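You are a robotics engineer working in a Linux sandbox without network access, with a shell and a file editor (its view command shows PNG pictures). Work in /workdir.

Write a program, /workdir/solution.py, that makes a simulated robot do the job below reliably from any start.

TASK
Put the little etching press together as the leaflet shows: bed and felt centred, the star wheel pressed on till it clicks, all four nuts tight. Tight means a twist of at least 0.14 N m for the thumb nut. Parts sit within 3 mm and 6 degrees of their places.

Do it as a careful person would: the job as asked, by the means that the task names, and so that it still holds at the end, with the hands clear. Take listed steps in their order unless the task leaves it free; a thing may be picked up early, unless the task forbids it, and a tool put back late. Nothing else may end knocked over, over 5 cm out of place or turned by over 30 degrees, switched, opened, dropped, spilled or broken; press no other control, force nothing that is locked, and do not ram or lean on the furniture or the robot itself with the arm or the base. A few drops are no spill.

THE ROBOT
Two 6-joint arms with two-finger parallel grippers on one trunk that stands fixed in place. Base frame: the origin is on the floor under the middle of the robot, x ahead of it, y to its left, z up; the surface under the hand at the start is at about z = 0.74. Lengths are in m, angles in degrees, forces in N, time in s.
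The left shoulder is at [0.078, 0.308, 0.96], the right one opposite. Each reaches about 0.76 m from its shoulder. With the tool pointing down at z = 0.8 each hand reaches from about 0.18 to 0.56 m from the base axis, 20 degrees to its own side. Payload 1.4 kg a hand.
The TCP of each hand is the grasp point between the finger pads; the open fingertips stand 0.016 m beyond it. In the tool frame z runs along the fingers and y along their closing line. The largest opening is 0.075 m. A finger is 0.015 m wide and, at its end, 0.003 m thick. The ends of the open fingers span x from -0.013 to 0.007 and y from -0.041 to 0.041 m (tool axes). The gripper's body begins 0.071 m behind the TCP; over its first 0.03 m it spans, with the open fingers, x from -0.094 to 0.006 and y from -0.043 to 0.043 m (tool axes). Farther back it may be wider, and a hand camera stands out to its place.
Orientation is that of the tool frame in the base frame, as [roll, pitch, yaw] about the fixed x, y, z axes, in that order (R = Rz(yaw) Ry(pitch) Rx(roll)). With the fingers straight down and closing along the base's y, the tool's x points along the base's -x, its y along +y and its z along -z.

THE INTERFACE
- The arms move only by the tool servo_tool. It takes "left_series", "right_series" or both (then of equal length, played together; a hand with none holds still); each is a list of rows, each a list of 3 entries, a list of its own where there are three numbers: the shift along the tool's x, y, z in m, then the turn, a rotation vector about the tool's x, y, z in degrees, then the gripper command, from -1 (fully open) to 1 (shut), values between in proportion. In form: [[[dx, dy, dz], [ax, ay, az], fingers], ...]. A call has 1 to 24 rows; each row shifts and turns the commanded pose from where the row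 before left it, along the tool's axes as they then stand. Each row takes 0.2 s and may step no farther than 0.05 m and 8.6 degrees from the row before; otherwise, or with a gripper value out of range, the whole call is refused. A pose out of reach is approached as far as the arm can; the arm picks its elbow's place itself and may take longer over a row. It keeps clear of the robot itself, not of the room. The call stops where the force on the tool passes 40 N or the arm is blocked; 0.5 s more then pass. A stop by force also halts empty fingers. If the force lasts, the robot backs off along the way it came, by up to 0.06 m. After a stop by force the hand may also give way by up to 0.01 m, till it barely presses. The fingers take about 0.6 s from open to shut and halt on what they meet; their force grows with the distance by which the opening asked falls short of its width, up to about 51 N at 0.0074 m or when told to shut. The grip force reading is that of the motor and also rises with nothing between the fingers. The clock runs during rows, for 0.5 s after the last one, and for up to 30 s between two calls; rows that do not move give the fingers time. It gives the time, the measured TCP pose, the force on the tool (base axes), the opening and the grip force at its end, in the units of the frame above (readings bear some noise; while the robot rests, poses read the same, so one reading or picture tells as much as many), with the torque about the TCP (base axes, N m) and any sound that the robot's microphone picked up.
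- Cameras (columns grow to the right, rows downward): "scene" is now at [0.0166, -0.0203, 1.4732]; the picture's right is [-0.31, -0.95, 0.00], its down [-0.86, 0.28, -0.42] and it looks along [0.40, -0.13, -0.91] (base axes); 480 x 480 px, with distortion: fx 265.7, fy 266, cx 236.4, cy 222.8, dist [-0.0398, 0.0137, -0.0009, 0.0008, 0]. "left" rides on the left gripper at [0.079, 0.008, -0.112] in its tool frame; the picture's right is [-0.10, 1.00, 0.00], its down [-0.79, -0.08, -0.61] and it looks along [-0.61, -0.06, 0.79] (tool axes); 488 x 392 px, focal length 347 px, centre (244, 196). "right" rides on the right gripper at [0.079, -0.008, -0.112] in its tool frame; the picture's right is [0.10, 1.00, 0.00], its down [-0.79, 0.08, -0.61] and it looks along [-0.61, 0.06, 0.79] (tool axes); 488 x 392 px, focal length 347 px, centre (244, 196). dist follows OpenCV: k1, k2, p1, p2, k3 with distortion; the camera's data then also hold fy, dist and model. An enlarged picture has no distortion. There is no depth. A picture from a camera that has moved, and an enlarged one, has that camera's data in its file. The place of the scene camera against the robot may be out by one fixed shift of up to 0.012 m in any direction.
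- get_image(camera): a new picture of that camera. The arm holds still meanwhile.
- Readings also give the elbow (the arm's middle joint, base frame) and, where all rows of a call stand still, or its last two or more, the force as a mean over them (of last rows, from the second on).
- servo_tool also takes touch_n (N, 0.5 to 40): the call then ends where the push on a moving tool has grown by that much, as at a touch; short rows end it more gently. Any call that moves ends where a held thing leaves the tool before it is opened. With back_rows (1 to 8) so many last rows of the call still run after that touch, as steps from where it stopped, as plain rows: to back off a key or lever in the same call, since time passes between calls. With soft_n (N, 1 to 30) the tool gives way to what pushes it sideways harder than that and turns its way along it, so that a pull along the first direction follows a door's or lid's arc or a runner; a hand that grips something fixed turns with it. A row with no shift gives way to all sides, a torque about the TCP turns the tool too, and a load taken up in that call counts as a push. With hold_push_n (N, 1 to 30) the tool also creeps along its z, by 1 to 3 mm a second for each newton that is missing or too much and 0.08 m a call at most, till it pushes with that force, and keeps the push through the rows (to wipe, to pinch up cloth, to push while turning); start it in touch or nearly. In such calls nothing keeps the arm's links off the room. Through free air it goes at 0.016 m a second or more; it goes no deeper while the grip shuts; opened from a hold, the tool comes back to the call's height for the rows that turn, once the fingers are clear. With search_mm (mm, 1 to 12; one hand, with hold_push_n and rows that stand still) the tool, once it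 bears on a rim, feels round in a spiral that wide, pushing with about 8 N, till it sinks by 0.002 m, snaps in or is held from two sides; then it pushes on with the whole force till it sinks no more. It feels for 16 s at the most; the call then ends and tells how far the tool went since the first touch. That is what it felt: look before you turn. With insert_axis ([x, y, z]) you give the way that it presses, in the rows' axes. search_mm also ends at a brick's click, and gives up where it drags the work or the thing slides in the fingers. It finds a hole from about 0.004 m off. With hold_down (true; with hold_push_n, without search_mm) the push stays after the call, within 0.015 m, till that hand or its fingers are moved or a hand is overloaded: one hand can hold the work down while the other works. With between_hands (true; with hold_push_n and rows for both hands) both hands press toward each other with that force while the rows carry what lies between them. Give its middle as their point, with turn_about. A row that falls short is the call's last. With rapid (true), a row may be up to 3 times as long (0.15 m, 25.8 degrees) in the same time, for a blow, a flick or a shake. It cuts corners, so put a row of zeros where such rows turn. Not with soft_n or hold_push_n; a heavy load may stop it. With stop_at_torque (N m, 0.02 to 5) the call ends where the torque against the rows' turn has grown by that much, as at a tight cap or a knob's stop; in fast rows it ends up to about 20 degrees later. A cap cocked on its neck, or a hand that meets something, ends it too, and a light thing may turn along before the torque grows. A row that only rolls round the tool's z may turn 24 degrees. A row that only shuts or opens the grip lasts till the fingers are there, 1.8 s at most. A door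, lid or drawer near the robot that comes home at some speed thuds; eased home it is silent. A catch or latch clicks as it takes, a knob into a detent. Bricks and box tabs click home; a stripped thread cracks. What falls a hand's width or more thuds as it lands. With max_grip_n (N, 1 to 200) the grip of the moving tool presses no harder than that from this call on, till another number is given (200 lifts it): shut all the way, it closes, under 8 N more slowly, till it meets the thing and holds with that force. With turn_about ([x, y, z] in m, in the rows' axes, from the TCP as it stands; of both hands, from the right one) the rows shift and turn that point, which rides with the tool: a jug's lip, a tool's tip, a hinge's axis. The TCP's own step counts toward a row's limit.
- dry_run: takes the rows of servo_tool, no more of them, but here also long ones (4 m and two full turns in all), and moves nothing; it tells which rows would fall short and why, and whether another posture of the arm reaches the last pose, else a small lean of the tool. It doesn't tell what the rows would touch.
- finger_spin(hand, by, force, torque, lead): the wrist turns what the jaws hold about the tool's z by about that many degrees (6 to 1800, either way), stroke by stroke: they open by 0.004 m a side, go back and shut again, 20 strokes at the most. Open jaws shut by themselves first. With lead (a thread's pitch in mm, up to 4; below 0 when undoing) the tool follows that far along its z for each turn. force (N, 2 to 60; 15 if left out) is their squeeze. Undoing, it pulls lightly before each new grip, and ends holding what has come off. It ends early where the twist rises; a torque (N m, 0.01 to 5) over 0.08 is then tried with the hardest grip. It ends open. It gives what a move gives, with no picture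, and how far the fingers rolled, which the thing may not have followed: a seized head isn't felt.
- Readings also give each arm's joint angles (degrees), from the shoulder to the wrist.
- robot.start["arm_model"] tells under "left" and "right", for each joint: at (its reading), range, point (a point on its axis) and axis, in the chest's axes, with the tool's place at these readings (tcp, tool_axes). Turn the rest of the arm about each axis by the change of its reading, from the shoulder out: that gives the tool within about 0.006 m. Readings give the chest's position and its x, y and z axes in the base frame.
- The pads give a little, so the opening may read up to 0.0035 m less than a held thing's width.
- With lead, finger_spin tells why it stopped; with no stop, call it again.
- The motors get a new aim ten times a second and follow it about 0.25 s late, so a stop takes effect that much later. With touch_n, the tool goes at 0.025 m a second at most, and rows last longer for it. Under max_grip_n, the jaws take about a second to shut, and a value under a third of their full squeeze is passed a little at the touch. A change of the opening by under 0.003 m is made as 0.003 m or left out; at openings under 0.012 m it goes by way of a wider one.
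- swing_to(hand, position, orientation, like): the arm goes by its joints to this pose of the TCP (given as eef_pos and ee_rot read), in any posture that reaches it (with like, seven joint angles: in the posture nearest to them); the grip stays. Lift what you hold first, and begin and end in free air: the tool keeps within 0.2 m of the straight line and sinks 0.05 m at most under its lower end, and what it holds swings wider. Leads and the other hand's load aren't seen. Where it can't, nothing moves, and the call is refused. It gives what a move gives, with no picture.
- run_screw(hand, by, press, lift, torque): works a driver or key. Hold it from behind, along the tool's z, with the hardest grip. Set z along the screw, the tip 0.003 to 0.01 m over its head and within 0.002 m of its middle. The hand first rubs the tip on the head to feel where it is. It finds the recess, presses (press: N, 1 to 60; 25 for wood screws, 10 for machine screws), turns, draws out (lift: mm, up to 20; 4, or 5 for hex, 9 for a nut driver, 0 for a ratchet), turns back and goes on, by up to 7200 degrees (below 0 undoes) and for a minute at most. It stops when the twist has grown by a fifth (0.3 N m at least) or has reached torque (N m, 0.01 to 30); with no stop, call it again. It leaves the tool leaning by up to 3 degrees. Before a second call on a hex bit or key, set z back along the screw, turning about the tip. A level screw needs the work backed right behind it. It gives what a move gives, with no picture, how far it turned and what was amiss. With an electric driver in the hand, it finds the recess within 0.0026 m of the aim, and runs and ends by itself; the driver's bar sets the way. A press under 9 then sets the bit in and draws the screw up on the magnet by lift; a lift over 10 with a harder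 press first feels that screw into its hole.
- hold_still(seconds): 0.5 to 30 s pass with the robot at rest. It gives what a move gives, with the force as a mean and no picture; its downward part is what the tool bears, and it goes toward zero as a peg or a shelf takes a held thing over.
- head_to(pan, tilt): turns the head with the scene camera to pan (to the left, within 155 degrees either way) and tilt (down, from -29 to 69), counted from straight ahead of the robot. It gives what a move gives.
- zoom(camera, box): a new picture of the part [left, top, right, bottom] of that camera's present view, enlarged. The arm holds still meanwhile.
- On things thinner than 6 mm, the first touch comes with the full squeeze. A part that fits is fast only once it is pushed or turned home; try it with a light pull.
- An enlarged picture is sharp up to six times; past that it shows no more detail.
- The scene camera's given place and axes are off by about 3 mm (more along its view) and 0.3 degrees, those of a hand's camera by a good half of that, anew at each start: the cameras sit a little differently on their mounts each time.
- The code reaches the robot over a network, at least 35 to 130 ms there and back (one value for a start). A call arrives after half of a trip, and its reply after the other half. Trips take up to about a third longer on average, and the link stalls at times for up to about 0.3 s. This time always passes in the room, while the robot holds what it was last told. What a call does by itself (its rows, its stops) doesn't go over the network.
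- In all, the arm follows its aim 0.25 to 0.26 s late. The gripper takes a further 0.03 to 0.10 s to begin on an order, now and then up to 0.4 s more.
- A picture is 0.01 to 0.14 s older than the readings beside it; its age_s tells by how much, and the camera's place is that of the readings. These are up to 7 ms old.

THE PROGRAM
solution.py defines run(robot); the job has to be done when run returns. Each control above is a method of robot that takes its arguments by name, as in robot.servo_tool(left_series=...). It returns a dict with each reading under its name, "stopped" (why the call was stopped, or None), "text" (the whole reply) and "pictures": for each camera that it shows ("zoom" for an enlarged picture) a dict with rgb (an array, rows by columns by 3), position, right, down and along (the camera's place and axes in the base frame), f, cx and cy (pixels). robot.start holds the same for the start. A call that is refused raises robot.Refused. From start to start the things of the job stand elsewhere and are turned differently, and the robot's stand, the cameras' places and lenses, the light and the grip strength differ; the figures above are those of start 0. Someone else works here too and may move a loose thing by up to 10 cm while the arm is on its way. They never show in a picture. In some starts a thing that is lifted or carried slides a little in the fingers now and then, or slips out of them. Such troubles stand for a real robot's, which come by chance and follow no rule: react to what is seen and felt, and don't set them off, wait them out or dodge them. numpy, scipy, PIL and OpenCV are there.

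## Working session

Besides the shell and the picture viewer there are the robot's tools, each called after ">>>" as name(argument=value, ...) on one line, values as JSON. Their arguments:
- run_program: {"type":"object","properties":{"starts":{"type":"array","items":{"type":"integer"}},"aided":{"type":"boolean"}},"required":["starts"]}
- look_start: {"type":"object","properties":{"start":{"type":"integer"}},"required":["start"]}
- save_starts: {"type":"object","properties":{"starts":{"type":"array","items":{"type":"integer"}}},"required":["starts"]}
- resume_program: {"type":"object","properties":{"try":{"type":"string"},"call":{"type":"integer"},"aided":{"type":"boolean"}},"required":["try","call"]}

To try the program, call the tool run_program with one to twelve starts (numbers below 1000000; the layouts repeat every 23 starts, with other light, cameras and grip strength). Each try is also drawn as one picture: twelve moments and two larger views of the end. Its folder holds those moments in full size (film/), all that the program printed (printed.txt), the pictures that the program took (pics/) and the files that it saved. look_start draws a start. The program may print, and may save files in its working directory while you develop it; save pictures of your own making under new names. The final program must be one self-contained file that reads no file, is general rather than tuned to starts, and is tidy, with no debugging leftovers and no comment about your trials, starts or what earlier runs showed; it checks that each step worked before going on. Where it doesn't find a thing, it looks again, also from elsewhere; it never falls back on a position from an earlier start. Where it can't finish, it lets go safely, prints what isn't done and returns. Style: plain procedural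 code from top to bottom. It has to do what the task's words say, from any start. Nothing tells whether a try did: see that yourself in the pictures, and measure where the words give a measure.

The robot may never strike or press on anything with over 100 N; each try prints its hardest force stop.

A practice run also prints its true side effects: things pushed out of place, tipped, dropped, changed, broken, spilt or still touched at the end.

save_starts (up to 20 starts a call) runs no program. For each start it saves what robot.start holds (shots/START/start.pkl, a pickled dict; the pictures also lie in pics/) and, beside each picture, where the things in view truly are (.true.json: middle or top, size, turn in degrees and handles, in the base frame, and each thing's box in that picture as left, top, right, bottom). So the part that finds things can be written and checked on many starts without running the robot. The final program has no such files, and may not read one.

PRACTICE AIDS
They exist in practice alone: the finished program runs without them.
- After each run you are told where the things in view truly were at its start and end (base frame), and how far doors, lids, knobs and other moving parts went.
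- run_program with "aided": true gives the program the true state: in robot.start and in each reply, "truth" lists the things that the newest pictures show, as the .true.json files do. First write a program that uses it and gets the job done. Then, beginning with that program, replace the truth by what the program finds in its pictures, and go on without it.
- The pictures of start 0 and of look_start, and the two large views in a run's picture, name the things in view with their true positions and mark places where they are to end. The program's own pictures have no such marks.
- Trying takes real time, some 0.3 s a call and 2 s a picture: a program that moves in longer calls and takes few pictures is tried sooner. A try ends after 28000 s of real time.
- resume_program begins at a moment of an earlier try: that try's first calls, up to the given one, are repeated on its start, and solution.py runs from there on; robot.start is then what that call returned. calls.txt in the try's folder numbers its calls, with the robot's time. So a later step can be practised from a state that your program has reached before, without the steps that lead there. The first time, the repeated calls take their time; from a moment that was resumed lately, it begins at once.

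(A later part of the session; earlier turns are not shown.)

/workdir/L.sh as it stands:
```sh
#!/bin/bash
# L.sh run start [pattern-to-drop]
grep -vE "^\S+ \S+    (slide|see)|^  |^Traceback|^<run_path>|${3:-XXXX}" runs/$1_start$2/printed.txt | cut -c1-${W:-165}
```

```bash
cd /workdir; cat src/50*.py; sed -n 1,5p runs/033_start12/calls.txt | cut -c1-300; sed -n 1296,1302p runs/033_start12/calls.txt | cut -c1-300
```

```text
# ---------------------------------------------------------------- fitting models to pictures

NOTHING = Record(score=0.0, amount=0.0, surprise=0.0)


def pixels(view, points):
    """Where points given in the camera's frame lie in a view."""
    return points[..., :2] / np.maximum(points[..., 2:], 1) * view.f + view.centre


def make_view(camera, rgb, f, centre):
    return Record(camera=camera, rgb=rgb, f=f, centre=np.array(centre), size=np.array(rgb.shape[1::-1]),
                  smooth=cv2.GaussianBlur(rgb.astype(np.float32), (0, 0), 0.8))


def zoom(camera, low, high, most=6):
    """An enlarged view of at least this box of the camera's picture."""
    share = np.clip(((high - low) / camera.size).max(), 1 / most, 1)
    half = camera.size * share / 2
    middle = np.clip((low + high) / 2, half, camera.size - half)
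    box_ = np.r_[middle - half, middle + half].clip(0, np.tile(camera.size, 2))
    picture = world.robot.zoom(camera=camera.name, box=box_.tolist())['pictures']['zoom']
    if camera.on is not None:
        note_joints(camera.on, solve(camera.on, camera_reading(picture) @ inverse(camera.given)))
    return make_view(camera, picture['rgb'], picture['f'], (picture['cx'], picture['cy']))


def plain_pixels(camera, points):
    """Where points of the room lie in a camera's own picture, with the lens's distortion."""
    seen = apply(inverse(where(camera)), points)
    flat = (seen[:, :2] / np.maximum(seen[:, 2:], 1)).clip(-1.2, 1.2)
    r2 = (flat ** 2).sum(1, keepdims=True)
    return flat * (1 + camera.barrel[0] * r2 + camera.barrel[1] * r2 ** 2) * camera.f + camera.centre


def zoom_on(camera, points, margin=8.0):
    """An enlarged view of points of the room, with a margin in mm around them."""
    uv = plain_pixels(camera, points)
    pad = margin * camera.f / norm(points - spot(where(camera))).min()
    return zoom(camera, (uv.min(0) - pad).clip(0, camera.size), (uv.max(0) + pad).clip(0, camera.size),
                6 if camera.on is None else 4)


def screens(part, view):
    """All that may hide a part from a camera: shapes, their poses and how much to shrink them by."""
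    things = [(board.shape, where(board), 2.5) for board in world.boards]
    things += [(body.shape, where(body), 0.12) for body in world.parts if body is not part and body.found]
    things += [(gripper_shape(round(arm.opening), arm is not view.camera.on), arm.tool, -0.6) for arm in world.arms]
    return things + [(limb, T, 0) for arm in world.arms for limb, T in limbs(arm, true_joints(arm))]


def in_sight(points, eye, things):
    """Which points of the room none of the things hides from eye."""
    clear = np.ones(len(points), bool)
    if not len(points):
        return clear
    middle = points.mean(0)
    spread, way = norm(points - middle).max(), unit(middle - eye)
    for shape, T, slack in things:
        centre = spot(T, (shape.low + shape.high) / 2) - eye
        off = norm(centre - way * np.clip(centre @ way, 0, norm(middle - eye)))
        if off < spread + norm(shape.high - shape.low) / 2 and clear.any():
            back = inverse(T)
            clear[clear] = ~hidden(shape, apply(back, points[clear]), spot(back, eye), slack)
    return clear


def edge_samples(shape, T, view, C, things):
    """The visible edge points of a shape at T from a camera at C, with their pixels, normals and weights."""
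    eye = spot(inverse(T), spot(C))
    points, tangents = outline(shape, eye)
    M = inverse(C) @ T
    seen = apply(M, points)
    uv = pixels(view, seen)
    keep = np.flatnonzero((seen[:, 2] > 20) & ((uv > 3) & (uv < view.size - 4)).all(1))
    keep = keep[~hidden(shape, points[keep], eye)]
    keep = keep[in_sight(apply(T, points[keep]), spot(C), things)]
    way = (pixels(view, apply(M, points[keep] + 0.1 * tangents[keep])) - uv[keep]) * 10
    return Record(points=points[keep], uv=uv[keep], normals=unit(way)[:, ::-1] * [-1, 1],
                  weights=np.minimum(1, norm(way) * shape.step / 3))


def edge_slopes(samples, T, view, C):
    """How far each sample moves along its normal for a nudge of the shape."""
    room = apply(T, samples.points)
    seen = apply(inverse(C), room)
    slope = np.c_[samples.normals, -(samples.normals * seen[:, :2]).sum(1) / seen[:, 2]] * view.f / seen[:, 2:]
    slope = slope @ C[:3, :3].T
    return np.c_[slope, np.cross(room - spot(T), slope) * RAD], pixels(view, seen)


def nearby_edges(view, samples, reach):
    """The four strongest edges of the picture along each sample's normal: their offsets and strengths (0 to 1)."""
    steps = np.arange(-reach - 2, reach + 3, dtype=np.float32)
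    profile = 0
    for aside in (-1.5, 0, 1.5):
        start = samples.uv - 0.5 + samples.normals[:, ::-1] * [aside, -aside]
        grid = (start[:, None] + samples.normals[:, None] * steps[:, None]).astype(np.float32)
        profile = profile + cv2.remap(view.smooth, grid, None, cv2.INTER_LINEAR, borderMode=cv2.BORDER_REPLICATE)
    slope = norm(profile[:, 2:] - profile[:, :-2]) / 6
    a, b, c = slope[:, :-2], slope[:, 1:-1], slope[:, 2:]
    peaks = np.where((b > a) & (b >= c), b, 0)
    offsets = (steps[2:-2] + 0.5 * (a - c) / np.minimum(a - 2 * b + c, -1e-6)) * (peaks > 0)
    best = np.argsort(-peaks, axis=1)[:, :4]
    peaks = np.take_along_axis(peaks, best, 1)
    return np.take_along_axis(offsets, best, 1), peaks ** 2 / (peaks ** 2 + 4.0 ** 2)


def likely_shifts(view, samples, reach, count):
    """The shifts (pixels) within reach at which the samples lie best on edges of their own direction."""
    low = (samples.uv.min(0) - reach - 4).clip(0).astype(int) // 2 * 2
    high = np.minimum(samples.uv.max(0) + reach + 4, view.size).astype(int) // 2 * 2
    small = cv2.resize(view.smooth[low[1]:high[1], low[0]:high[0]], None, fx=0.5, fy=0.5, interpolation=cv2.INTER_AREA)
    gx, gy = cv2.Sobel(small, -1, 1, 0) / 8, cv2.Sobel(small, -1, 0, 1) / 8
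    r = int(reach / 2)
    bins = np.round(np.arctan2(samples.normals[:, 1], samples.normals[:, 0]) / np.pi * 8).astype(int) % 8
    cells = np.round((samples.uv - low) / 2 - 0.5).astype(int)
    votes = np.zeros((2 * r + 1, 2 * r + 1), np.float32)
    for b in np.unique(bins):
        c, s = np.cos(b * np.pi / 8), np.sin(b * np.pi / 8)
        head_on, aside = ((gx * c + gy * s) ** 2).sum(2), ((gy * c - gx * s) ** 2).sum(2)
        match = cv2.GaussianBlur((head_on / (head_on + 4 * aside + 25)).astype(np.float32), (0, 0), 1)
        match = cv2.copyMakeBorder(match, r, r + 2, r, r + 2, cv2.BORDER_CONSTANT, value=0.1)
        for (u, v), weight in zip(cells[bins == b], samples.weights[bins == b]):
            votes += weight * match[v:v + 2 * r + 1, u:u + 2 * r + 1]
    peaks = np.argwhere(votes == cv2.dilate(votes, np.ones((5, 5), np.uint8)))
    return (peaks[np.argsort(-votes[tuple(peaks.T)])[:count], ::-1] - r) * 2.0


def settle(shape, T, step, view, C, things, prior, doubt):
    """Refine the nudge that lays a shape on the picture's edges, from about doubt pixels off."""
    stages = [(20, (8, 6, 4, 3)), (10, (3, 2.5, 2, 1.5)), (5, (1.5, 1, 1, 0.8))]
    for reach, widths in stages[0 if doubt > 3.5 else 1:]:
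        samples = edge_samples(shape, nudge(T, step), view, C, things)
        if samples.weights.sum() < 8:
            return NOTHING
        offsets, strengths = nearby_edges(view, samples, reach)
        for width in np.repeat(widths, 2):
            J, uv = edge_slopes(samples, nudge(T, step), view, C)
            misses = offsets - ((uv - samples.uv) * samples.normals).sum(1, keepdims=True)
            shares = strengths * np.exp(-0.5 * (misses / width) ** 2)
            shares /= shares.sum(1, keepdims=True) + 0.15
            information = J.T @ (J * (shares.sum(1) * samples.weights / width ** 2)[:, None])
            pull = J.T @ ((shares * misses).sum(1) * samples.weights / width ** 2) + information @ step
            step = np.linalg.solve(information + prior, pull)
    amount = samples.weights.sum()
    return Record(score=shares.sum(1) @ samples.weights / amount, amount=amount, step=step, information=information,
                  pull=pull, surprise=np.sqrt(step @ prior @ step), T=nudge(T, step))


def fit(shape, T, cov, view, things, tries=3):
    """The best fit of a shape expected at T with the covariance cov; its score runs from 0 to about 0.85."""
    C = where(view.camera)
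    samples = edge_samples(shape, T, view, C, things)
    if samples.weights.sum() < 8:
        return NOTHING
    cov = cov + 1e-4 * np.eye(6)
    prior = np.linalg.inv(cov)
    J = edge_slopes(samples, T, view, C)[0]
    doubt = np.sqrt(np.percentile(((J @ cov) * J).sum(1), 90))
    starts = [np.zeros(6)]
    if doubt > 3.5:
        shifts = likely_shifts(view, samples, min(3 * doubt, 150), tries)
        starts = [np.linalg.solve(J.T @ J / 100 + prior, J.T @ (samples.normals @ s) / 100) for s in shifts]
    fits = [settle(shape, T, step, view, C, things, prior, doubt) for step in starts]
    return max(fits, key=lambda found: found.score and found.score - 0.002 * found.surprise ** 2)


def relative_sway(thing, camera, point):
    return sway(thing, point) - sway(camera, point)


def fit_error(part, view, rough=0.0):
    """The covariance of what even the best fit of a part gets wrong; it is largest along the line of sight."""
    way = spot(where(part), (part.shape.low + part.shape.high) / 2) - spot(where(view.camera))
    blur = 0.08 + 0.0005 * norm(way)
    cov = np.diag(six(blur + 4 * rough, 0.1 + 25 * blur / part.shape.radius + rough) ** 2)
    cov[:3, :3] += np.outer(way, way) * ((0.006 if view.camera.on else 0.025) + 1.2 * blur / part.shape.radius) ** 2
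    return cov


def learn(part, view, found):
    """Update the filter with a fit; say whether the change was small enough to be taken at its word."""
    rough = 0.1 * max(norm(found.step[3:]), norm(found.step[:3]) / 5) * (view.camera.on is not None)
    rough *= rough > 0.2
    damp = np.linalg.inv(np.eye(6) + found.information @ fit_error(part, view, rough))
    absorb(relative_sway(part, view.camera, spot(where(part))), damp @ found.information, damp @ found.pull)
    return not rough


def try_fit(part, view, extra=np.zeros(6)):
    """Fit a part where it is expected, with extra standard deviations allowed for its pose."""
    T = where(part)
    H = relative_sway(part, view.camera, spot(T))
    R = both(where(part.on))
    cov = H @ world.cov @ H.T + R @ spread(part, extra) @ R.T + fit_error(part, view) / 2
    return fit(part.shape, T, cov, view, screens(part, view))


def slack_of(part):
    """How much a part may have moved unnoticed."""
    if part.on is None and part is world.base:
        return six((5, 0.01), (0.01, 4))
    return six(3, 8) if is_arm(part.on) else six((6, 1.5), (2, 8)) if part.on is None else six(2.5, 4)


def sight(part, view, least=0.5):
    """Fit a part to a view and, if it is there or has moved just a little, learn from it."""
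    found = try_fit(part, view)
    in_other_hand = is_arm(part.on) and part.on is not view.camera.on
    if found.amount > 45 and not in_other_hand and (found.score < 0.74 or found.surprise > 3.5):
        slack = slack_of(part)
        moved = try_fit(part, view, slack)
        if moved.score > max(least + 0.08, found.score + (0.05 if found.surprise < 3.5 else -0.01)):
            loosen(part, slack)
            found = moved
    part.last = found
    if found.score < least or found.surprise > (6 if found.amount > 45 else 3) or found.amount < 25:
        return False
    for _ in range(2):
        if found.score < least or learn(part, view, found):
            break
        found = try_fit(part, view)
    return True


def look(camera, parts, points=None, margin=8.0):
    """Take an enlarged picture of some parts (or of the points given) and return those that were seen in it."""
    if points is None:
        points = np.concatenate([apply(where(part), part.shape.corners) for part in parts])
    H = relative_sway(parts[0], camera, points.mean(0))
    view = zoom_on(camera, points, margin + 2 * np.sqrt(np.diag(H @ world.cov @ H.T)[:3].max()))
    world.view = view
    return [part for part in parts if sight(part, view)]
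1 5.5 s servo_tool
2 6.5 s servo_tool
3 11.5 s servo_tool
4 11.5 s zoom
5 11.6 s zoom
1296 2632.6 s servo_tool
1297 2636.0 s servo_tool
1298 2636.1 s zoom
1299 2637.2 s servo_tool
1300 2643.8 s servo_tool
1301 2646.8 s servo_tool
1302 2646.8 s zoom
```

```bash
cd /workdir; for s in 0 9 12 13 17; do echo start $s; ls -l --time-style=+%H:%M:%S runs/033_start$s/ck_*.pkl runs/033_start$s/solution.py runs/033_start$s/printed.txt | awk '{print $6, $7}' | sed 's/runs.*\///' | tr '\n' ' '; echo; grep -c zoom runs/033_start$s/calls.txt; done; nproc; free -m
```

```text
start 0
17:44:04 ck_0032.pkl 17:50:46 ck_0138.pkl 17:51:59 ck_0168.pkl 17:55:14 ck_0247.pkl 17:56:16 ck_0276.pkl 17:56:38 ck_0281.pkl 17:58:36 ck_0339.pkl 17:58:41 ck_0343.pkl 17:59:07 ck_0357.pkl 18:03:07 ck_0420.pkl 18:03:26 ck_0432.pkl 18:03:44 ck_0444.pkl 18:03:58 ck_0445.pkl 18:03:58 printed.txt 17:42:21 solution.py 
174
start 9
17:43:53 ck_0035.pkl 17:51:26 ck_0147.pkl 17:51:35 ck_0151.pkl 17:53:08 ck_0188.pkl 17:53:15 ck_0191.pkl 17:54:26 ck_0229.pkl 17:54:42 ck_0239.pkl 17:55:36 ck_0268.pkl 17:56:43 ck_0290.pkl 17:58:15 ck_0324.pkl 18:02:07 ck_0388.pkl 18:02:29 ck_0399.pkl 18:02:51 ck_0413.pkl 18:03:16 ck_0427.pkl 18:03:20 ck_0428.pkl 18:03:20 printed.txt 17:42:00 solution.py 
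140
start 12
17:44:00 ck_0030.pkl 17:52:38 ck_0157.pkl 17:54:15 ck_0193.pkl 17:54:46 ck_0206.pkl 17:56:03 ck_0247.pkl 17:57:12 ck_0278.pkl 17:59:48 ck_0335.pkl 18:03:30 ck_0398.pkl 18:04:49 ck_0432.pkl 18:05:55 ck_0463.pkl 18:08:32 ck_0529.pkl 18:09:19 ck_0551.pkl 18:10:22 ck_0580.pkl 18:13:35 ck_0694.pkl 18:14:40 ck_0737.pkl 18:15:08 ck_0756.pkl 18:15:50 ck_0785.pkl 18:16:46 ck_0813.pkl 18:18:04 ck_0842.pkl 18:19:19 ck_0870.pkl 18:19:57 ck_0885.pkl 18:21:19 ck_0914.pkl 20:59:12 ck_2568.pkl 20:59:19 ck_2570.pkl 20:59:19 printed.txt 17:41:58 solution.py 
838
start 13
17:43:55 ck_0032.pkl 17:50:32 ck_0121.pkl 17:51:42 ck_0151.pkl 17:55:31 ck_0257.pkl 17:56:31 ck_0285.pkl 17:57:54 ck_0318.pkl 18:09:53 ck_0457.pkl 18:10:09 ck_0467.pkl 18:10:30 ck_0479.pkl 18:10:49 ck_0490.pkl 18:11:05 ck_0500.pkl 18:11:21 ck_0510.pkl 18:11:38 ck_0520.pkl 18:11:49 ck_0531.pkl 18:12:46 ck_0569.pkl 18:13:42 ck_0606.pkl 18:14:35 ck_0635.pkl 18:15:26 ck_0668.pkl 18:16:18 ck_0698.pkl 18:17:18 ck_0719.pkl 18:18:23 ck_0748.pkl 18:24:34 ck_0892.pkl 18:25:20 ck_0922.pkl 18:25:25 ck_0925.pkl 18:25:47 ck_0936.pkl 18:26:56 ck_0975.pkl 18:27:53 ck_1005.pkl 18:28:47 ck_1026.pkl 18:29:50 ck_1057.pkl 18:30:54 ck_1085.pkl 18:32:00 ck_1115.pkl 22:10:37 ck_3288.pkl 22:10:50 ck_3291.pkl 22:10:50 printed.txt 17:41:59 solution.py 
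1065
start 17
17:44:03 ck_0029.pkl 17:50:14 ck_0120.pkl 17:51:18 ck_0150.pkl 17:52:27 ck_0181.pkl 17:52:34 ck_0184.pkl 17:53:25 ck_0212.pkl 17:56:36 ck_0285.pkl 18:00:34 ck_0345.pkl 18:00:50 ck_0356.pkl 18:01:05 ck_0366.pkl 18:01:26 ck_0378.pkl 18:02:30 ck_0408.pkl 18:03:30 ck_0438.pkl 18:07:54 ck_0540.pkl 18:08:42 ck_0560.pkl 18:09:45 ck_0590.pkl 18:14:47 ck_0751.pkl 18:15:32 ck_0781.pkl 18:16:01 ck_0801.pkl 18:17:27 ck_0844.pkl 18:18:55 ck_0876.pkl 18:19:13 ck_0888.pkl 18:20:29 ck_0918.pkl 18:21:40 ck_0943.pkl 18:22:00 ck_0956.pkl 18:23:29 ck_0989.pkl 18:24:26 ck_1020.pkl 18:38:53 ck_1206.pkl 18:41:51 ck_1247.pkl 18:42:00 ck_1250.pkl 18:42:00 printed.txt 17:41:59 solution.py 
462
2
               total        used        free      shared  buff/cache   available
Mem:            3984         309        3744          13         109        3674
Swap:              0           0           0
```

```bash
cd /workdir; ls runs/033_start12/film; ls runs/033_start12/ | grep '^v_' | sed -n '395,440p' | tr '\n' ' '; W=150 ./L.sh 033 12 | grep -n "stroke" | awk 'NR>100' | awk '{print $1,$2,$4,$5,$6,$7,$8,$9,$NF}' | awk 'NR%4==0' | head -130
```

```text
00_0s.png
01_136s.png
02_282s.png
03_545s.png
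04_1042s.png
05_1428s.png
06_2174s.png
07_2975s.png
08_3862s.png
09_4514s.png
10_5272s.png
11_6068s.png
v_1125_left_nut.jpg v_1129_left_nut.jpg v_1135_left_nut.jpg v_1139_left_nut.jpg v_1142_left_nut.jpg v_1146_left_nut.jpg v_1150_left_nut.jpg v_1154_left_nut.jpg v_1158_left_nut.jpg v_1162_left_nut.jpg v_1165_left_nut.jpg v_1168_left_nut.jpg v_1171_left_nut.jpg v_1175_left_nut.jpg v_1179_left_nut.jpg v_1182_left_nut.jpg v_1185_left_nut.jpg v_1189_left_nut.jpg v_1192_left_nut.jpg v_1195_left_nut.jpg v_1198_left_nut.jpg v_1201_left_nut.jpg v_1205_left_nut.jpg v_1208_left_nut.jpg v_1212_left_nut.jpg v_1215_left_nut.jpg v_1218_left_nut.jpg v_1221_left_nut.jpg v_1224_left_nut.jpg v_1227_left_nut.jpg v_1230_left_nut.jpg v_1233_left_nut.jpg v_1236_left_nut.jpg v_1239_left_nut.jpg v_1242_left_nut.jpg v_1245_left_nut.jpg v_1248_left_nut.jpg v_1251_left_nut.jpg v_1254_left_nut.jpg v_1258_left_nut.jpg v_1262_left_nut.jpg v_1266_left_nut.jpg v_1269_left_nut.jpg v_1272_left_nut.jpg v_1275_left_nut.jpg v_1279_left_nut.jpg 709:[1273 t2572] 42 None [0.06 0.03 0.22] [-4.7 1.30
717:[1286 t2605] 46 None [ 0. -0.06 0.24] 1.18
726:[1300 t2644] 50 STOP [-0.04 0.01 0.03] [-1.2 1.33
753:[1322 t2699] 3 None [0.08 0.06 0.03] [ 6.61
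771:[1336 t2740] 7 None [0.02 0.1 0.09] [-3.7 5.34
787:[1348 t2779] 11 None [0.03 0.04 0.05] [ 4.12
803:[1360 t2817] 15 None [0.08 0.11 0.05] [-3.1 2.90
819:[1372 t2855] 19 None [ 0.05 -0.02 0.18] 2.27
835:[1384 t2894] 23 None [0.03 0.02 0.13] [-5. 2.30
851:[1396 t2932] 27 None [0.03 0. 0.17] [-4.1 2.33
869:[1410 t2975] 31 None [0.03 0.02 0.2 ] 2.41
885:[1422 t3014] 35 None [0.04 0.01 0.24] [-3.1 2.48
902:[1435 t3054] 39 None [ 0.06 -0.01 0.17] 2.40
921:[1450 t3098] 43 None [0. 0.06 0.16] [-3.6 2.48
937:[1462 t3136] 47 None [-0.01 0.02 0.17] [-3.9 2.46
953:[1474 t3175] 51 None [ 0. -0.03 0.17] 2.48
970:[1487 t3219] 55 None [0.05 0.01 0.22] [-4.2 2.55
987:[1500 t3259] 59 None [0.05 0.01 0.18] [-3.2 2.49
1014:[1523 t3314] 3 None [-0.02 0.01 0.06] [-3.1 7.81
1030:[1535 t3354] 7 None [0.03 0.06 0.11] [-1.9 6.61
1047:[1548 t3395] 11 None [0.05 0.09 0.04] [-3.9 5.33
1065:[1562 t3437] 15 None [0.1 0.06 0.06] [-3.7 3.97
1081:[1574 t3476] 19 None [ 0. -0.02 0.15] 3.13
1097:[1586 t3516] 23 None [0.03 0.01 0.12] [-3.9 2.97
1114:[1599 t3558] 27 None [ 0.02 -0.02 0.11] 2.91
1130:[1611 t3599] 31 None [ 0. -0.02 0.13] 2.74
1148:[1625 t3643] 35 None [ 0.01 -0.03 0.11] 2.69
1167:[1640 t3687] 39 None [0.02 0.01 0.12] [-1.7 2.55
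1185:[1654 t3730] 43 None [ 0.02 -0.03 0.1 2.58
1202:[1667 t3774] 47 None [ 0.07 -0.02 0.16] 2.48
1218:[1679 t3813] 51 None [ 0.03 -0.03 0.15] 2.48
1234:[1691 t3852] 55 None [ 0.04 -0.01 0.14] 2.43
1250:[1703 t3892] 59 None [ 0. -0.03 0.1 2.30
1277:[1726 t3949] 3 None [0.04 0. 0.21] [-5.1 0.95
1295:[1739 t3989] 7 STOP [ 0. 0.02 -0.03] 1.04
1322:[1760 t4037] 3 STOP [-0.06 -0.03 0. ] 0.07
1347:[1781 t4078] 3 None [-0.03 -0.01 0.13] [ 1.23
1365:[1795 t4110] 7 None [-0.01 -0.05 0.15] [ 1.29
1384:[1810 t4141] 11 None [ 0.02 -0.03 0.1 1.28
1400:[1822 t4169] 15 None [0.02 0. 0.12] [ 1.34
1418:[1836 t4199] 19 None [-0.02 -0.03 0.1 ] 1.41
1436:[1850 t4229] 23 None [ 0. -0.03 0.09] 1.55
1452:[1862 t4257] 27 None [ 0. -0.03 0.13] 1.55
1468:[1874 t4285] 31 None [ 0. -0.03 0.12] 1.54
1486:[1888 t4315] 35 None [ 0. -0.07 0.11] 1.55
1503:[1901 t4343] 39 None [ 0.02 -0.05 0.12] 1.55
1522:[1916 t4374] 43 None [-0.03 -0.04 0.09] [ 1.59
1539:[1929 t4402] 47 None [-0.03 -0.04 0.09] [-2.2 1.52
1557:[1943 t4432] 51 None [ 0.01 -0.1 0.12] 1.58
1576:[1958 t4463] 55 None [ 0. -0.04 0.13] 1.63
1593:[1971 t4491] 59 None [-0.01 -0.01 0.11] [-1.4 1.63
1626:[1999 t4555] 2 None [ 0.05 -0.05 0.15] 1.03
1644:[2012 t4597] 6 STOP [-0.01 0.01 0. ] 1.03
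1669:[2033 t4644] 3 None [ 0. -0.01 0.14] 0.10
1685:[2045 t4676] 7 None [0.05 0. 0.2 ] 0.13
1703:[2059 t4712] 11 None [-0.02 0.01 0.08] [-4.1 0.19
1721:[2073 t4746] 15 None [0. 0.02 0.09] [-4.5 0.23
1737:[2085 t4778] 19 None [ 0.03 -0.04 0.13] 0.24
1755:[2099 t4813] 23 None [-0.02 -0.06 0.1 ] 0.29
1771:[2111 t4846] 27 None [0.01 0.07 0.15] [-3.8 0.28
1787:[2123 t4878] 31 None [ 0.03 -0.03 0.11] 0.29
1803:[2135 t4911] 35 None [ 0.01 -0.05 0.11] 0.27
1819:[2147 t4944] 39 None [0.01 0.01 0.05] [-4.4 0.32
1844:[2167 t4989] 0 None [ 0. -0.04 0.13] 0.37
1861:[2180 t5020] 4 None [ 0.01 -0.04 0.13] 0.94
1877:[2192 t5048] 8 None [-0.02 -0.02 0.12] [ 1.47
1893:[2204 t5077] 12 None [ 0. -0.02 0.08] 1.51
1910:[2217 t5105] 16 None [ 0.03 -0.02 0.12] 1.40
1928:[2231 t5135] 20 None [ 0.02 -0.09 0.15] 1.45
1944:[2243 t5163] 24 None [ 0.02 -0.03 0.1 1.44
1963:[2258 t5195] 28 None [-0.02 0. 0.16] [ 1.45
1982:[2273 t5227] 32 None [ 0. -0.01 0.11] 1.44
2000:[2287 t5256] 36 None [ 0.02 -0.05 0.11] 1.39
2018:[2301 t5287] 40 None [ 0. -0.08 0.13] 1.53
2038:[2317 t5319] 44 None [ 0. -0.03 0.1 1.48
2056:[2331 t5348] 48 None [ 0.04 -0.03 0.09] 1.41
2074:[2345 t5380] 52 None [-0.01 -0.06 0.11] [-4.2 1.45
2092:[2359 t5409] 56 None [-0.03 -0.05 0.15] [-3.2 1.49
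2117:[2380 t5453] 0 None [0.02 0.02 0.11] [-4. 1.91
2136:[2395 t5497] 4 None [ 0.05 -0.02 0.1 1.57
2156:[2411 t5542] 8 None [ 0.05 -0.03 0.14] 1.57
2172:[2423 t5582] 12 None [0.06 0. 0.18] [-3.9 1.61
2188:[2435 t5622] 16 None [ 0.05 -0.01 0.13] 1.60
2204:[2447 t5662] 20 None [0. 0. 0.12] [-5.1 1.59
2220:[2459 t5701] 24 None [0. 0.02 0.15] [-3.9 1.60
2237:[2472 t5742] 28 None [ 0.04 -0.02 0.13] 1.58
2253:[2484 t5782] 32 None [ 0.04 -0.01 0.11] 1.50
2269:[2496 t5821] 36 None [0. 0.01 0.13] [-3.4 1.51
2285:[2508 t5862] 40 None [ 0.02 -0.07 0.14] 1.41
2301:[2520 t5901] 44 None [ 0. -0.01 0.13] 1.43
2317:[2532 t5941] 48 None [ 0.02 -0.01 0.1 1.48
2333:[2544 t5980] 52 None [ 0.04 -0.02 0.14] 1.42
2349:[2556 t6020] 56 None [0.01 0. 0.14] [-4.7 1.36
```

```bash
cd /workdir; W=170 ./L.sh 033 13 'stroke|arrive|measure|STOP|TEXT|press ' | awk '{n=substr($1,2)+0; if (n<1120) print}' | head -150
```

```text
[15 t7] register base q0.79 [520. -54. 744.   0.  -0. -80.] 
[15 t7] register cheek q0.84 [587. 159. 749.  -0.  -0.  93.] 
[15 t7] register cheek q0.84 [581. 268. 749.  -0.  -0.  93.] 
[15 t7] register bed q0.84 [ 577. -314.  758.   -0.    0.   88.] 
[15 t7] register bridge q0.86 [505. 266. 758.   0.  -0.  93.] 
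[15 t7] register bridge q0.84 [485. 336. 758.  -0.   0.   3.] 
[15 t7] register felt q0.82 [ 489. -343.  759.    1.    3.   87.] 
[15 t7] register guide q0.81 [435. 121. 756.   0.  -0.  93.] 
[15 t7] register guide q0.78 [432. 173. 756.  -1.   0.  93.] 
[15 t7] register drive q0.71 [ 406. -226.  764.   -2.   -2.  -92.] 
[15 t7] register top q0.67 [ 403. -287.  764.   -0.    0.   88.] 
[15 t7] register wheel q0.71 [ 381. -374.  749.    0.    0.   43.] 
[15 t7] register nut q0.83 [438. 237. 756.  -0.  -0.   8.] 
[15 t7] register nut q0.83 [383. 309. 756.   0.   0.   5.] 
[15 t7] register block q0.82 [337. 167. 763.   0.  -0. 134.] 
[15 t7] register nut q0.81 [338.  34. 747.   0.   0.  23.] 
[15 t7] register block q0.79 [423. 292. 763.  -0.  -0.  92.] 
[15 t7] register nut q0.77 [337. 237. 756.  -0.   0.   7.] 
[32 t75] [[83.81 83.81]
 [ 0.    0.  ]] [array([ 475.92, -312.22,  740.  ]), array([482.76, 210.03, 740.  ])] []
[32 t75] checkpoint 
[32 t75] better_stances [array([410.,   0., -15.]), array([410.,   0.,  15.])] 
[42 t123] grip nut right True cost 7.5 open 22.5 hold [ -0.   0.  16.  69. 166.  -0.] lean 1 
[52 t141] put_down [ 396. -500.  747.    0.    0.    0.] 
[52 t141] set_aside True nut cpu5
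[52 t141] better_stances [array([410.,   0., -15.]), array([410.,   0.,  15.])] 
[66 t175] grip base left True cost 7.2 open 9.9 hold [-84.  35.  62.   0. 150.  -0.] lean 30 
[76 t194] grip base right True cost 6.0 open 18.0 hold [ 78. -43.  51. -98.  98.  45.] lean 49 
[77 t196] together n 8 None [(array([12.1, -4. , 14.7, -1.5, -3. , -0.5]), array([ -8.2,  -0.4, -12.7])), (array([12.5, -0.4, 15.6, -0.6, -3.4, -0.2]), array([  2.1,   2.
[78 t198] together n 5 None [(array([ 6.2, -2.5,  5.9, -1.1, -1.9, -0.3]), array([ -1.8,  -2.4, -14.3])), (array([ 6.7, -0.2,  7.4, -0.2, -2.3,  0. ]), array([  1.5,   2.
[79 t203] together n 24 None [(array([-4.1,  4. , -6.4,  2. ,  0.4,  1.5]), array([  5.6,  -5. , -15.6])), (array([ -2.2,   7. , -10.5,   2.7,   0. ,   1.8]), array([-6.8
[80 t205] together n 4 None [(array([ 2.4,  0.6, -3.1,  0.3, -0.1,  0.1]), array([  1.3,  -1.7, -14.7])), (array([ 2.4,  1.4,  1.2,  0.9, -1.6,  0.3]), array([-4.9,  2.5,
[81 t208] together n 12 None [(array([ 9.3,  0.5,  1.5, -0. , -2.2,  0.7]), array([-4. , -4.1, -0.5])), (array([11.8,  4.3,  3.5,  1.6, -2.6, -0.7]), array([-13.8,  -4.3,
[87 t215] haul miss [14.1  4.2 -0.1  0.  -0.   0.7] cpu3
[87 t215] better_stances [] 
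[99 t247] grip cheek left True cost 3.0 open 32.4 hold [-23.   7. 109. 104. 104. -38.] lean 41 
[112 t266] line_up miss [   0.3    0.7 -142.5    0.     0.1    0.1] 
[117 t275] lower True drop 0.0 miss [-0.7 -0.3 -2.2 -0.3  0.2 -0.4] 
[121 t280] release 0 [('cheek', array([-0.9, -1.1,  0.1, -0.2,  0.1,  0.2]))] 
[121 t280] checkpoint cheek
[131 t297] grip cheek left True cost 2.6 open 32.4 hold [-23.   7. 109. 104. 104. -38.] lean 41 
[142 t312] line_up miss [  -0.3   -0.2 -142.6   -0.4    0.3    0.1] 
[147 t322] lower True drop 0.0 miss [-0.7  0.8 -3.1 -0.1  0.  -0.4] 
[151 t327] release 1 [('cheek', array([-1.3,  0.7, -1.3, -0.2,  0.3, -0. ]))] 
[151 t327] checkpoint cheek
[161 t346] grip guide left True cost 22.1 open 12.3 hold [ -0. -14.  14. 116. 116. -21.] lean 20 
[175 t369] line_up miss [  0.5  -0.2 -16.3  -0.3   0.   -0. ] 
[178 t370] lower False drop 6.0 miss [ -3.7   1.1 -15.4   0.1   0.   -0.6] 
[185 t378] line_up miss [ -0.5  -0.1 -16.1  -0.2   0.    0. ] 
[188 t381] lower False drop 6.0 miss [ -3.8   2.1 -14.9   0.2   0.   -0. ] 
[203 t411] line_up miss [  0.7  -0.5 -16.   -0.    0.   -0.1] 
[206 t413] lower False drop 6.0 miss [ -1.9   0.1 -13.2   0.3   0.   -0.5] 
[217 t430] line_up miss [  0.8  -1.8 -16.1  -0.    0.   -0.1] 
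[220 t431] lower False drop 6.0 miss [  0.9  -2.7 -12.9  -0.1   0.   -0.3] 
[229 t444] line_up miss [  1.4   1.3 -15.8   0.1   0.    0. ] 
[232 t446] lower False drop 6.0 miss [ -0.5   1.1 -12.6   0.3   0.   -0.2] 
[239 t453] line_up miss [ -1.5   0.  -15.1   0.2   0.   -0.1] 
[242 t455] lower False drop 6.0 miss [ -5.7   2.  -18.4   0.3   0.   -0. ] 
[250 t466] line_up miss [  1.5  -0.4 -16.8   0.    0.    0.1] 
[253 t468] lower True drop 6.0 miss [-0.1  0.6 -8.7  0.3  0.  -0.2] 
[257 t472] release 0 [('guide', array([ 0.2,  0.4,  0.2, -0.6,  0. , -0.2]))] 
[257 t472] checkpoint guide
[267 t491] grip guide left True cost 7.1 open 12.6 hold [  0.  -1.  15. 127. 127.  -0.] lean 1 
[278 t508] line_up miss [ -0.3   0.3 -16.5   0.2   0.    0. ] 
[281 t512] lower True drop 0.0 miss [ 0.   0.1 -0.4 -0.5  0.   0.4] 
[285 t515] release 1 [('guide', array([ 0.2,  0.4,  0.2, -0.6,  0. , -0.2]))] 
[285 t515] checkpoint guide
[297 t543] grip drive right True cost 18.8 open 29.4 hold [   0.   -5.   11. -116.  116.   21.] lean 20 
[309 t563] line_up miss [  0.6   0.3 -87.3  -0.1   0.   -0. ] 
[313 t568] lower True drop 38.0 miss [ -0.9   0.2 -37.1   0.6   0.    0.3] 
[318 t574] release 0 [('drive', array([-1.4,  0.3,  0.5,  0.8,  0. , -0.1]))] 
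[318 t574] checkpoint drive
[328 t594] grip wheel right True cost 8.7 open 20.4 hold [   1.    1.   34.   58. -140.   16.] lean 30 
[341 t616] line_up miss [-0.5 15.9  0.4  0.1  0.   0.2] 
[344 t618] lower False drop 0.0 miss [ 0.9 11.8  1.9  0.6  0.   0.2] 
[352 t632] line_up miss [ 0.3 17.1  0.2  0.1  0.  -0.1] 
[356 t652] push_in None (8,) F [-3.37 -8.05 -0.06] T [-0.06 -0.08  0.  ] miss [ 2.3  9.4 -1.7  5.6  0.   2.2] 
[359 t653] lower False drop 0.0 miss [ 3.3 11.7  0.   2.2  0.   2.8] 
[372 t686] line_up miss [ 0.6 15.9 -0.1 -0.   0.  -0.2] 
[376 t706] push_in None (8,) F [-2.86 -8.03  0.11] T [-0.12 -0.03  0.  ] miss [ 3.4  9.1 -2.2  5.8  0.   2.1] 
[379 t708] lower False drop 0.0 miss [ 4.1 11.5 -0.3  3.6  0.   2.6] 
[387 t720] line_up miss [ 1.3 17.4  0.2  0.1  0.  -0.2] 
[391 t741] push_in None (8,) F [-2.81 -8.01 -0.23] T [-0.13  0.01 -0.01] miss [ 6.7  8.8 -1.3  6.2  0.   2.2] 
[394 t742] lower False drop 0.0 miss [ 6.8 11.3  0.8  2.9  0.   2.8] cpu3
[401 t751] line_up miss [-1.1 17.   1.1  0.1  0.  -0. ] 
[405 t773] push_in None (8,) F [-2.7  -8.1   0.67] T [-0.02  0.    0.  ] miss [ 1.8 10.1  2.5  5.7  0.   1.9] 
[408 t774] lower False drop 0.0 miss [ 0.9 11.6  3.4  4.3  0.   2.3] cpu3
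[419 t795] line_up miss [ 0.8 17.  -1.6 -0.   0.  -0.2] cpu3
[422 t798] lower True drop 0.0 miss [-0.1  0.8 -0.3 -0.4  0.   0.2] 
[439 t825] hold_down True F [ 1.42  6.03 19.86] 
[457 t854] release 0 [('wheel', array([-0.1, -0. , -0.5, -0.1,  0. ,  0.4]))] 
[457 t854] checkpoint wheel
[467 t874] grip bed right False cost 11.2 open 66.6 hold [-55.   2.  12. 172.  -0.  -0.] lean 7 
[467 t874] checkpoint bed
[479 t898] grip bed right False cost 11.6 open 69.0 hold [  57.    1.   12.   11. -169.    9.] lean 13 
[479 t898] checkpoint bed
[490 t921] grip bed right False cost 11.2 open 66.0 hold [-55.   2.  12. 172.  -0.  -0.] lean 9 
[490 t921] checkpoint bed
[500 t940] grip bed right False cost 13.6 open 66.0 hold [ 76.   2.  15.   0. 180. -13.] lean 8 
[500 t940] checkpoint bed
[510 t960] grip bed right False cost 11.2 open 66.0 hold [-55.   2.  12. 172.  -0.  -0.] lean 8 
[510 t960] checkpoint bed
[520 t980] grip bed right False cost 12.8 open 69.0 hold [  59.    2.   15.   11. -169.    9.] lean 13 
[520 t980] checkpoint bed
[531 t1003] grip bed right False cost 11.4 open 69.0 hold [-57.   1.  12. 173. -11.  15.] lean 12 
[531 t1003] checkpoint bed
[543 t1029] grip bed right True cost 13.7 open 58.2 hold [ 75.   2.  15. -11. 179. -11.] lean 7 
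[556 t1053] line_up miss [  0.4  -0.4 -58.7  -0.1  -0.1   0.1] 
[560 t1059] lower True drop 2.0 miss [-3.3  0.3  2.1  1.2 -2.7 -0.1] 
[569 t1081] TROUBLE the bed does not sit right ['advance', 'advance', 'g', 'release']
Trouble: the bed does not sit right
[569 t1081] checkpoint trouble?
[581 t1107] grip bed right True cost 5.8 open 55.5 hold [  57.    0.   12.   -0. -170.   -0.] lean 7 
[594 t1129] line_up miss [  0.1  -0.1 -58.   -0.1  -0.1  -0. ] 
[598 t1134] lower True drop 0.0 miss [-2.6  1.1  0.   0.3  0.3  0.2] 
[606 t1155] TROUBLE the bed does not sit right ['advance', 'advance', 'g', 'release']
Trouble: the bed does not sit right
[606 t1155] checkpoint trouble?
[616 t1176] grip bed right True cost 7.7 open 55.5 hold [  57.    0.   12.   -0. -170.   -0.] lean 8 
[627 t1190] line_up miss [  0.2   0.5 -58.3   0.1   0.1  -0.1] 
[631 t1196] lower True drop 0.0 miss [-1.6  1.2  0.2  0.4  0.3  0.1] 
[635 t1200] release 0 [('wheel', array([-0.2, -0. , -0.5, -0.1,  0. ,  0.4]))] 
[635 t1200] checkpoint bed
[647 t1228] grip felt right True cost 11.2 open 53.7 hold [ -63.    0.   15. -180.    0.    0.] lean 0 
[660 t1252] line_up miss [  0.2  -0.4 -48.5  -0.1  -0.   -0.2] 
[664 t1258] lower True drop 0.0 miss [-1.8  0.8 -1.1  0.2 -0.2  0.3] 
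[668 t1261] release 0 [('wheel', array([-0.2, -0. , -0.5, -0.1,  0. ,  0.4]))] 
[668 t1261] checkpoint felt
[678 t1285] grip top right True cost 2.9 open 29.4 hold [  0.   5.  11. 116. 116. -21.] lean 21 
[689 t1301] line_up miss [  0.   -0.4 -42.8  -0.2   0.    0.1] 
[693 t1307] lower True drop 6.0 miss [-0.6  0.5 -5.9  0.3  0.   0.5] 
[698 t1313] release 0 [('wheel', array([-0.1,  0. , -0.5, -0.1,  0. ,  0.4]))] 
[698 t1313] checkpoint top
[709 t1349] grip block left True cost 1.8 open 22.2 hold [  2.   0.  13. 180.   0.   0.] lean 3 
[719 t1364] put_down [372. 580. 754.   0.   0. 180.] 
[719 t1364] set_aside True block cpu10
[719 t1364] checkpoint block
[728 t1376] grip block left True cost 1.6 open 21.9 hold [   4.    0.   16. -179.   -0.   16.] lean 9 
[740 t1398] line_up miss [ -0.1   0.  -21.9  -0.1  -0.1  -0.2] 
[744 t1402] lower True drop 0.0 miss [-1.4 -0.6  1.5 -0.2  1.1 -0.4] 
[748 t1406] release 0 [('block', array([-1.2, -0.4,  0.1, -0.1, -0.7, -0.3]))] 
[748 t1406] checkpoint block
[758 t1424] grip block left True cost 2.0 open 21.9 hold [ -4.   0.  16.   0. 170.   0.] lean 8 
[770 t1443] line_up miss [ -0.4   0.4 -23.9   0.1   0.3   0.2] 
[776 t1449] lower False drop 0.0 miss [-0.8  0.  -8.2  0.1  1.3  0.1] 
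[786 t1464] line_up miss [ -0.    0.5 -24.2   0.1   0.   -0. ] 
[792 t1470] lower False drop 0.0 miss [-0.8 -1.  -8.  -0.3  0.9 -0.4] 
[803 t1494] line_up miss [ -0.1   0.5 -23.    0.2   0.1   0.2] 
[810 t1502] lower False drop 0.0 miss [-0.5 -0.3 -7.9 -0.2  0.9  0.2] 
[818 t1513] line_up miss [  0.2  -1.5 -22.6  -0.1  -0.    0.3] 
```

```bash
cd /workdir; W=150 ./L.sh 033 13 'stroke|arrive|measure|STOP|TEXT|press ' | awk '{n=substr($1,2)+0; if (n>=818 && n<1120) print}' | head -70; grep -E "^\[(46[0-7]|47[5-9]|48[6-9]|490) " runs/033_start13/printed.txt | cut -c1-170
```

```text
[818 t1513] line_up miss [  0.2  -1.5 -22.6  -0.1  -0.    0.3] 
[825 t1521] lower False drop 0.0 miss [-0.6 -1.4 -8.2 -0.2  0.9 -0.2] 
[832 t1529] line_up miss [  0.4   1.1 -23.2  -0.1  -0.    0.2] 
[835 t1532] lower False drop 0.0 miss [ -1.6   2.6 -21.9   0.4   0.4   0.1] 
[842 t1540] line_up miss [ -1.5  -0.8 -23.    0.    0.3  -0.1] 
[845 t1543] lower False drop 0.0 miss [ -4.    0.6 -18.4   0.1   0.9   0. ] 
[852 t1551] line_up miss [  1.5  -0.5 -23.3  -0.2   0.2  -0. ] 
[855 t1554] lower False drop 0.0 miss [ -0.2   0.5 -19.2   0.1   0.7   0.2] 
[863 t1565] line_up miss [ -0.5   0.9 -23.2   0.2  -0.3  -0.1] 
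[870 t1572] lower False drop 0.0 miss [-1.1  0.3 -8.  -0.2  1.  -0. ] 
[881 t1596] line_up miss [  0.5  -0.1 -23.2   0.1  -0.1   0.1] 
[885 t1614] push_in stopped in row 10 (left hand): it sank and bears again, or i (8,) F [-0.38  0.85  7.7 ] T [-0.05  0.    0.05] miss [ 0.4  2.1  1. 
[888 t1616] lower True drop 0.0 miss [ 0.8  2.   0.4 -1.7  1.3 -0.3] 
[892 t1619] release 1 [('block', array([-0.9,  0.2,  0.2, -0. ,  0.9,  0.3]))] 
[892 t1619] checkpoint block
[903 t1642] grip bridge left True cost 7.9 open 14.7 hold [  15.    0.   14. -179.   -0.   16.] lean 9 
[914 t1658] line_up miss [ -0.2   0.5 -22.1  -0.2   0.4  -0.3] 
[918 t1663] lower True drop 0.0 miss [-0.8 -0.5 -0.3  0.2  0.1 -0.3] 
[922 t1667] release 0 [('block', array([-0.9,  0.2,  0.2, -0. ,  0.9,  0.3]))] 
[922 t1667] checkpoint bridge
[925 t1675] grip bridge left False cost 9.1 open 26.7 hold [-15.   0.  14.   0. 170.  -0.] lean 10 
[925 t1675] checkpoint bridge
[925 t1675] set_aside False bridge cpu6
[936 t1700] draw_nearer True [502. 338. 742.   1.   3. -11.] 
[936 t1700] checkpoint bridge
[940 t1707] register bridge q0.76 [ 494.  335.  758.   -1.   33. -174.] 
[949 t1724] grip bridge left True cost 13.1 open 14.4 hold [  14.   -2.   17. -171.    1.   15.] lean 11 
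[963 t1749] line_up miss [ -0.5  -0.8 -21.5  -0.2  -0.   -0.2] 
[967 t1753] lower True drop 0.0 miss [ 0.9 -0.3 -1.6  3.7 -0.5  0.3] 
[975 t1771] release 1 [('block', array([-0.9,  0.2,  0.2, -0. ,  0.9,  0.3]))] 
[975 t1771] checkpoint bridge
[984 t1786] grip nut right True cost 7.0 open 22.5 hold [ -3.  -3.  15. -62. 149.  11.] lean 19 
[997 t1808] line_up miss [  0.6   0.4 -11.6   0.   -0.1   0. ] 
[1000 t1809] lower True drop 9.0 miss [ -0.3  -0.1 -11.   -0.2   0.2   0. ] 
[1005 t1817] release 0 [('nut', array([-0.3, -0.3, -7.6, -0. , -0.3,  0. ]))] 
[1005 t1817] checkpoint nut
[1017 t1853] grip nut left True cost 7.7 open 22.5 hold [ -0.   1.  16. 110. 143.  -0.] lean 1 
[1026 t1864] put_down [480. 424. 747.   0.   0.   0.] 
[1026 t1864] set_aside True nut cpu9
[1026 t1864] checkpoint nut
[1037 t1882] grip nut left True cost 7.5 open 22.5 hold [ -3.   3.  15.  62. 149. -11.] lean 18 
[1049 t1902] line_up miss [  0.2   0.2 -10.7   0.2  -0.2   0. ] 
[1052 t1903] lower True drop 9.0 miss [ 1.  -0.  -9.2  0.2 -0.3  0. ] 
[1057 t1911] release 1 [('nut', array([-0.3, -0.4, -7.7, -0. , -0.3,  0. ]))] 
[1057 t1911] checkpoint nut
[1067 t1930] grip nut left True cost 6.2 open 22.5 hold [ -1.   3.  16. 105. 136.  -9.] lean 9 
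[1077 t1944] line_up miss [ -0.   -0.1 -11.5   0.5  -0.    0. ] 
[1080 t1947] lower True drop 9.0 miss [ -0.3   0.1 -10.8   0.5   0.    0. ] 
[1085 t1956] release 2 [('nut', array([-0.2, -0.3, -7.9, -0. , -0.3,  0. ]))] 
[1085 t1956] checkpoint nut
[1095 t1976] grip nut left True cost 6.2 open 22.5 hold [ -2.  -2.  16. -65. 158.   6.] lean 10 
[1107 t1995] line_up miss [  0.3   0.4 -11.4  -0.2   0.1   0. ] 
[1110 t1996] lower True drop 9.0 miss [  1.   -0.1 -11.   -0.1  -3.7   0. ] 
[1115 t2006] release 3 [('nut', array([-0.2, -0.7, -8.8, -0.3, -0.2,  0. ]))] 
[1115 t2006] checkpoint nut
[461 t865]    see right bed True 0.84 n176 s1.5 [-1.1 -1.3 -2.1  0.3  0.9  0.5] 
[462 t866]    slide right miss [-3.   0.5  0.6  0.1  0.5  0.1] F [-6.4  1.9  0.7]
[463 t868] arrive [ 1.4  1.3  3.2 -0.2 -0.2  0.3] 
[464 t868]    see right bed True 0.84 n174 s1.9 [ 0.9 -1.1 -0.1  0.1 -0.2 -0. ] 
[465 t871] arrive [-0.3 -0.5  0.   0.4  0.  -0.1] 
[466 t872]   STOP servo_tool stopped in row 5 (right hand): touch
[466 t872]    slide right miss [-1.5 -0.4 -7.1 -0.  -0.  -0.2] F [-3.7  1.1  0.2]
[467 t874]    slide right miss [-0.8  1.1  3.9 -0.1  0.   0.1] F [ 0.6  0.6 -2.2]
[467 t874] grip bed right False cost 11.2 open 66.6 hold [-55.   2.  12. 172.  -0.  -0.] lean 7 
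[467 t874] checkpoint bed
[475 t892] arrive [-0.6 -0.3 -0.3  0.1 -0.1  0.2] 
[476 t894]    slide right miss [ 0.3  0.2 -0.1 -0.  -0.1  0.1] F [-0.7  0.8  0.6]
[479 t898]    slide right miss [-1.1  0.2  5.  -0.1  0.2  0. ] F [ 0.3  0.8 -1.7]
[479 t898] grip bed right False cost 11.6 open 69.0 hold [  57.    1.   12.   11. -169.    9.] lean 13 
[479 t898] checkpoint bed
[486 t914]    see right bed True 0.83 n174 s1.7 [ 0.3 -1.2  0.1 -0.1 -0.1 -0.2] 
[487 t916] arrive [ 0.8 -0.8  1.6  0.2  0.  -0.2] 
[488 t918] arrive [ 0.2 -0.1  0.4 -0.2  0.1 -0.2] 
[489 t919]   STOP servo_tool stopped in row 2 (right hand): touch
[489 t919]    slide right miss [ -0.3  -0.1 -15.1  -0.2   0.2  -0.2] F [-2.   1.1 -0.1]
[490 t921]    slide right miss [-1.5  1.2  4.9 -0.   0.2 -0.1] F [ 1.2 -0.1 -2.1]
[490 t921] grip bed right False cost 11.2 open 66.0 hold [-55.   2.  12. 172.  -0.  -0.] lean 9 
[490 t921] checkpoint bed
```

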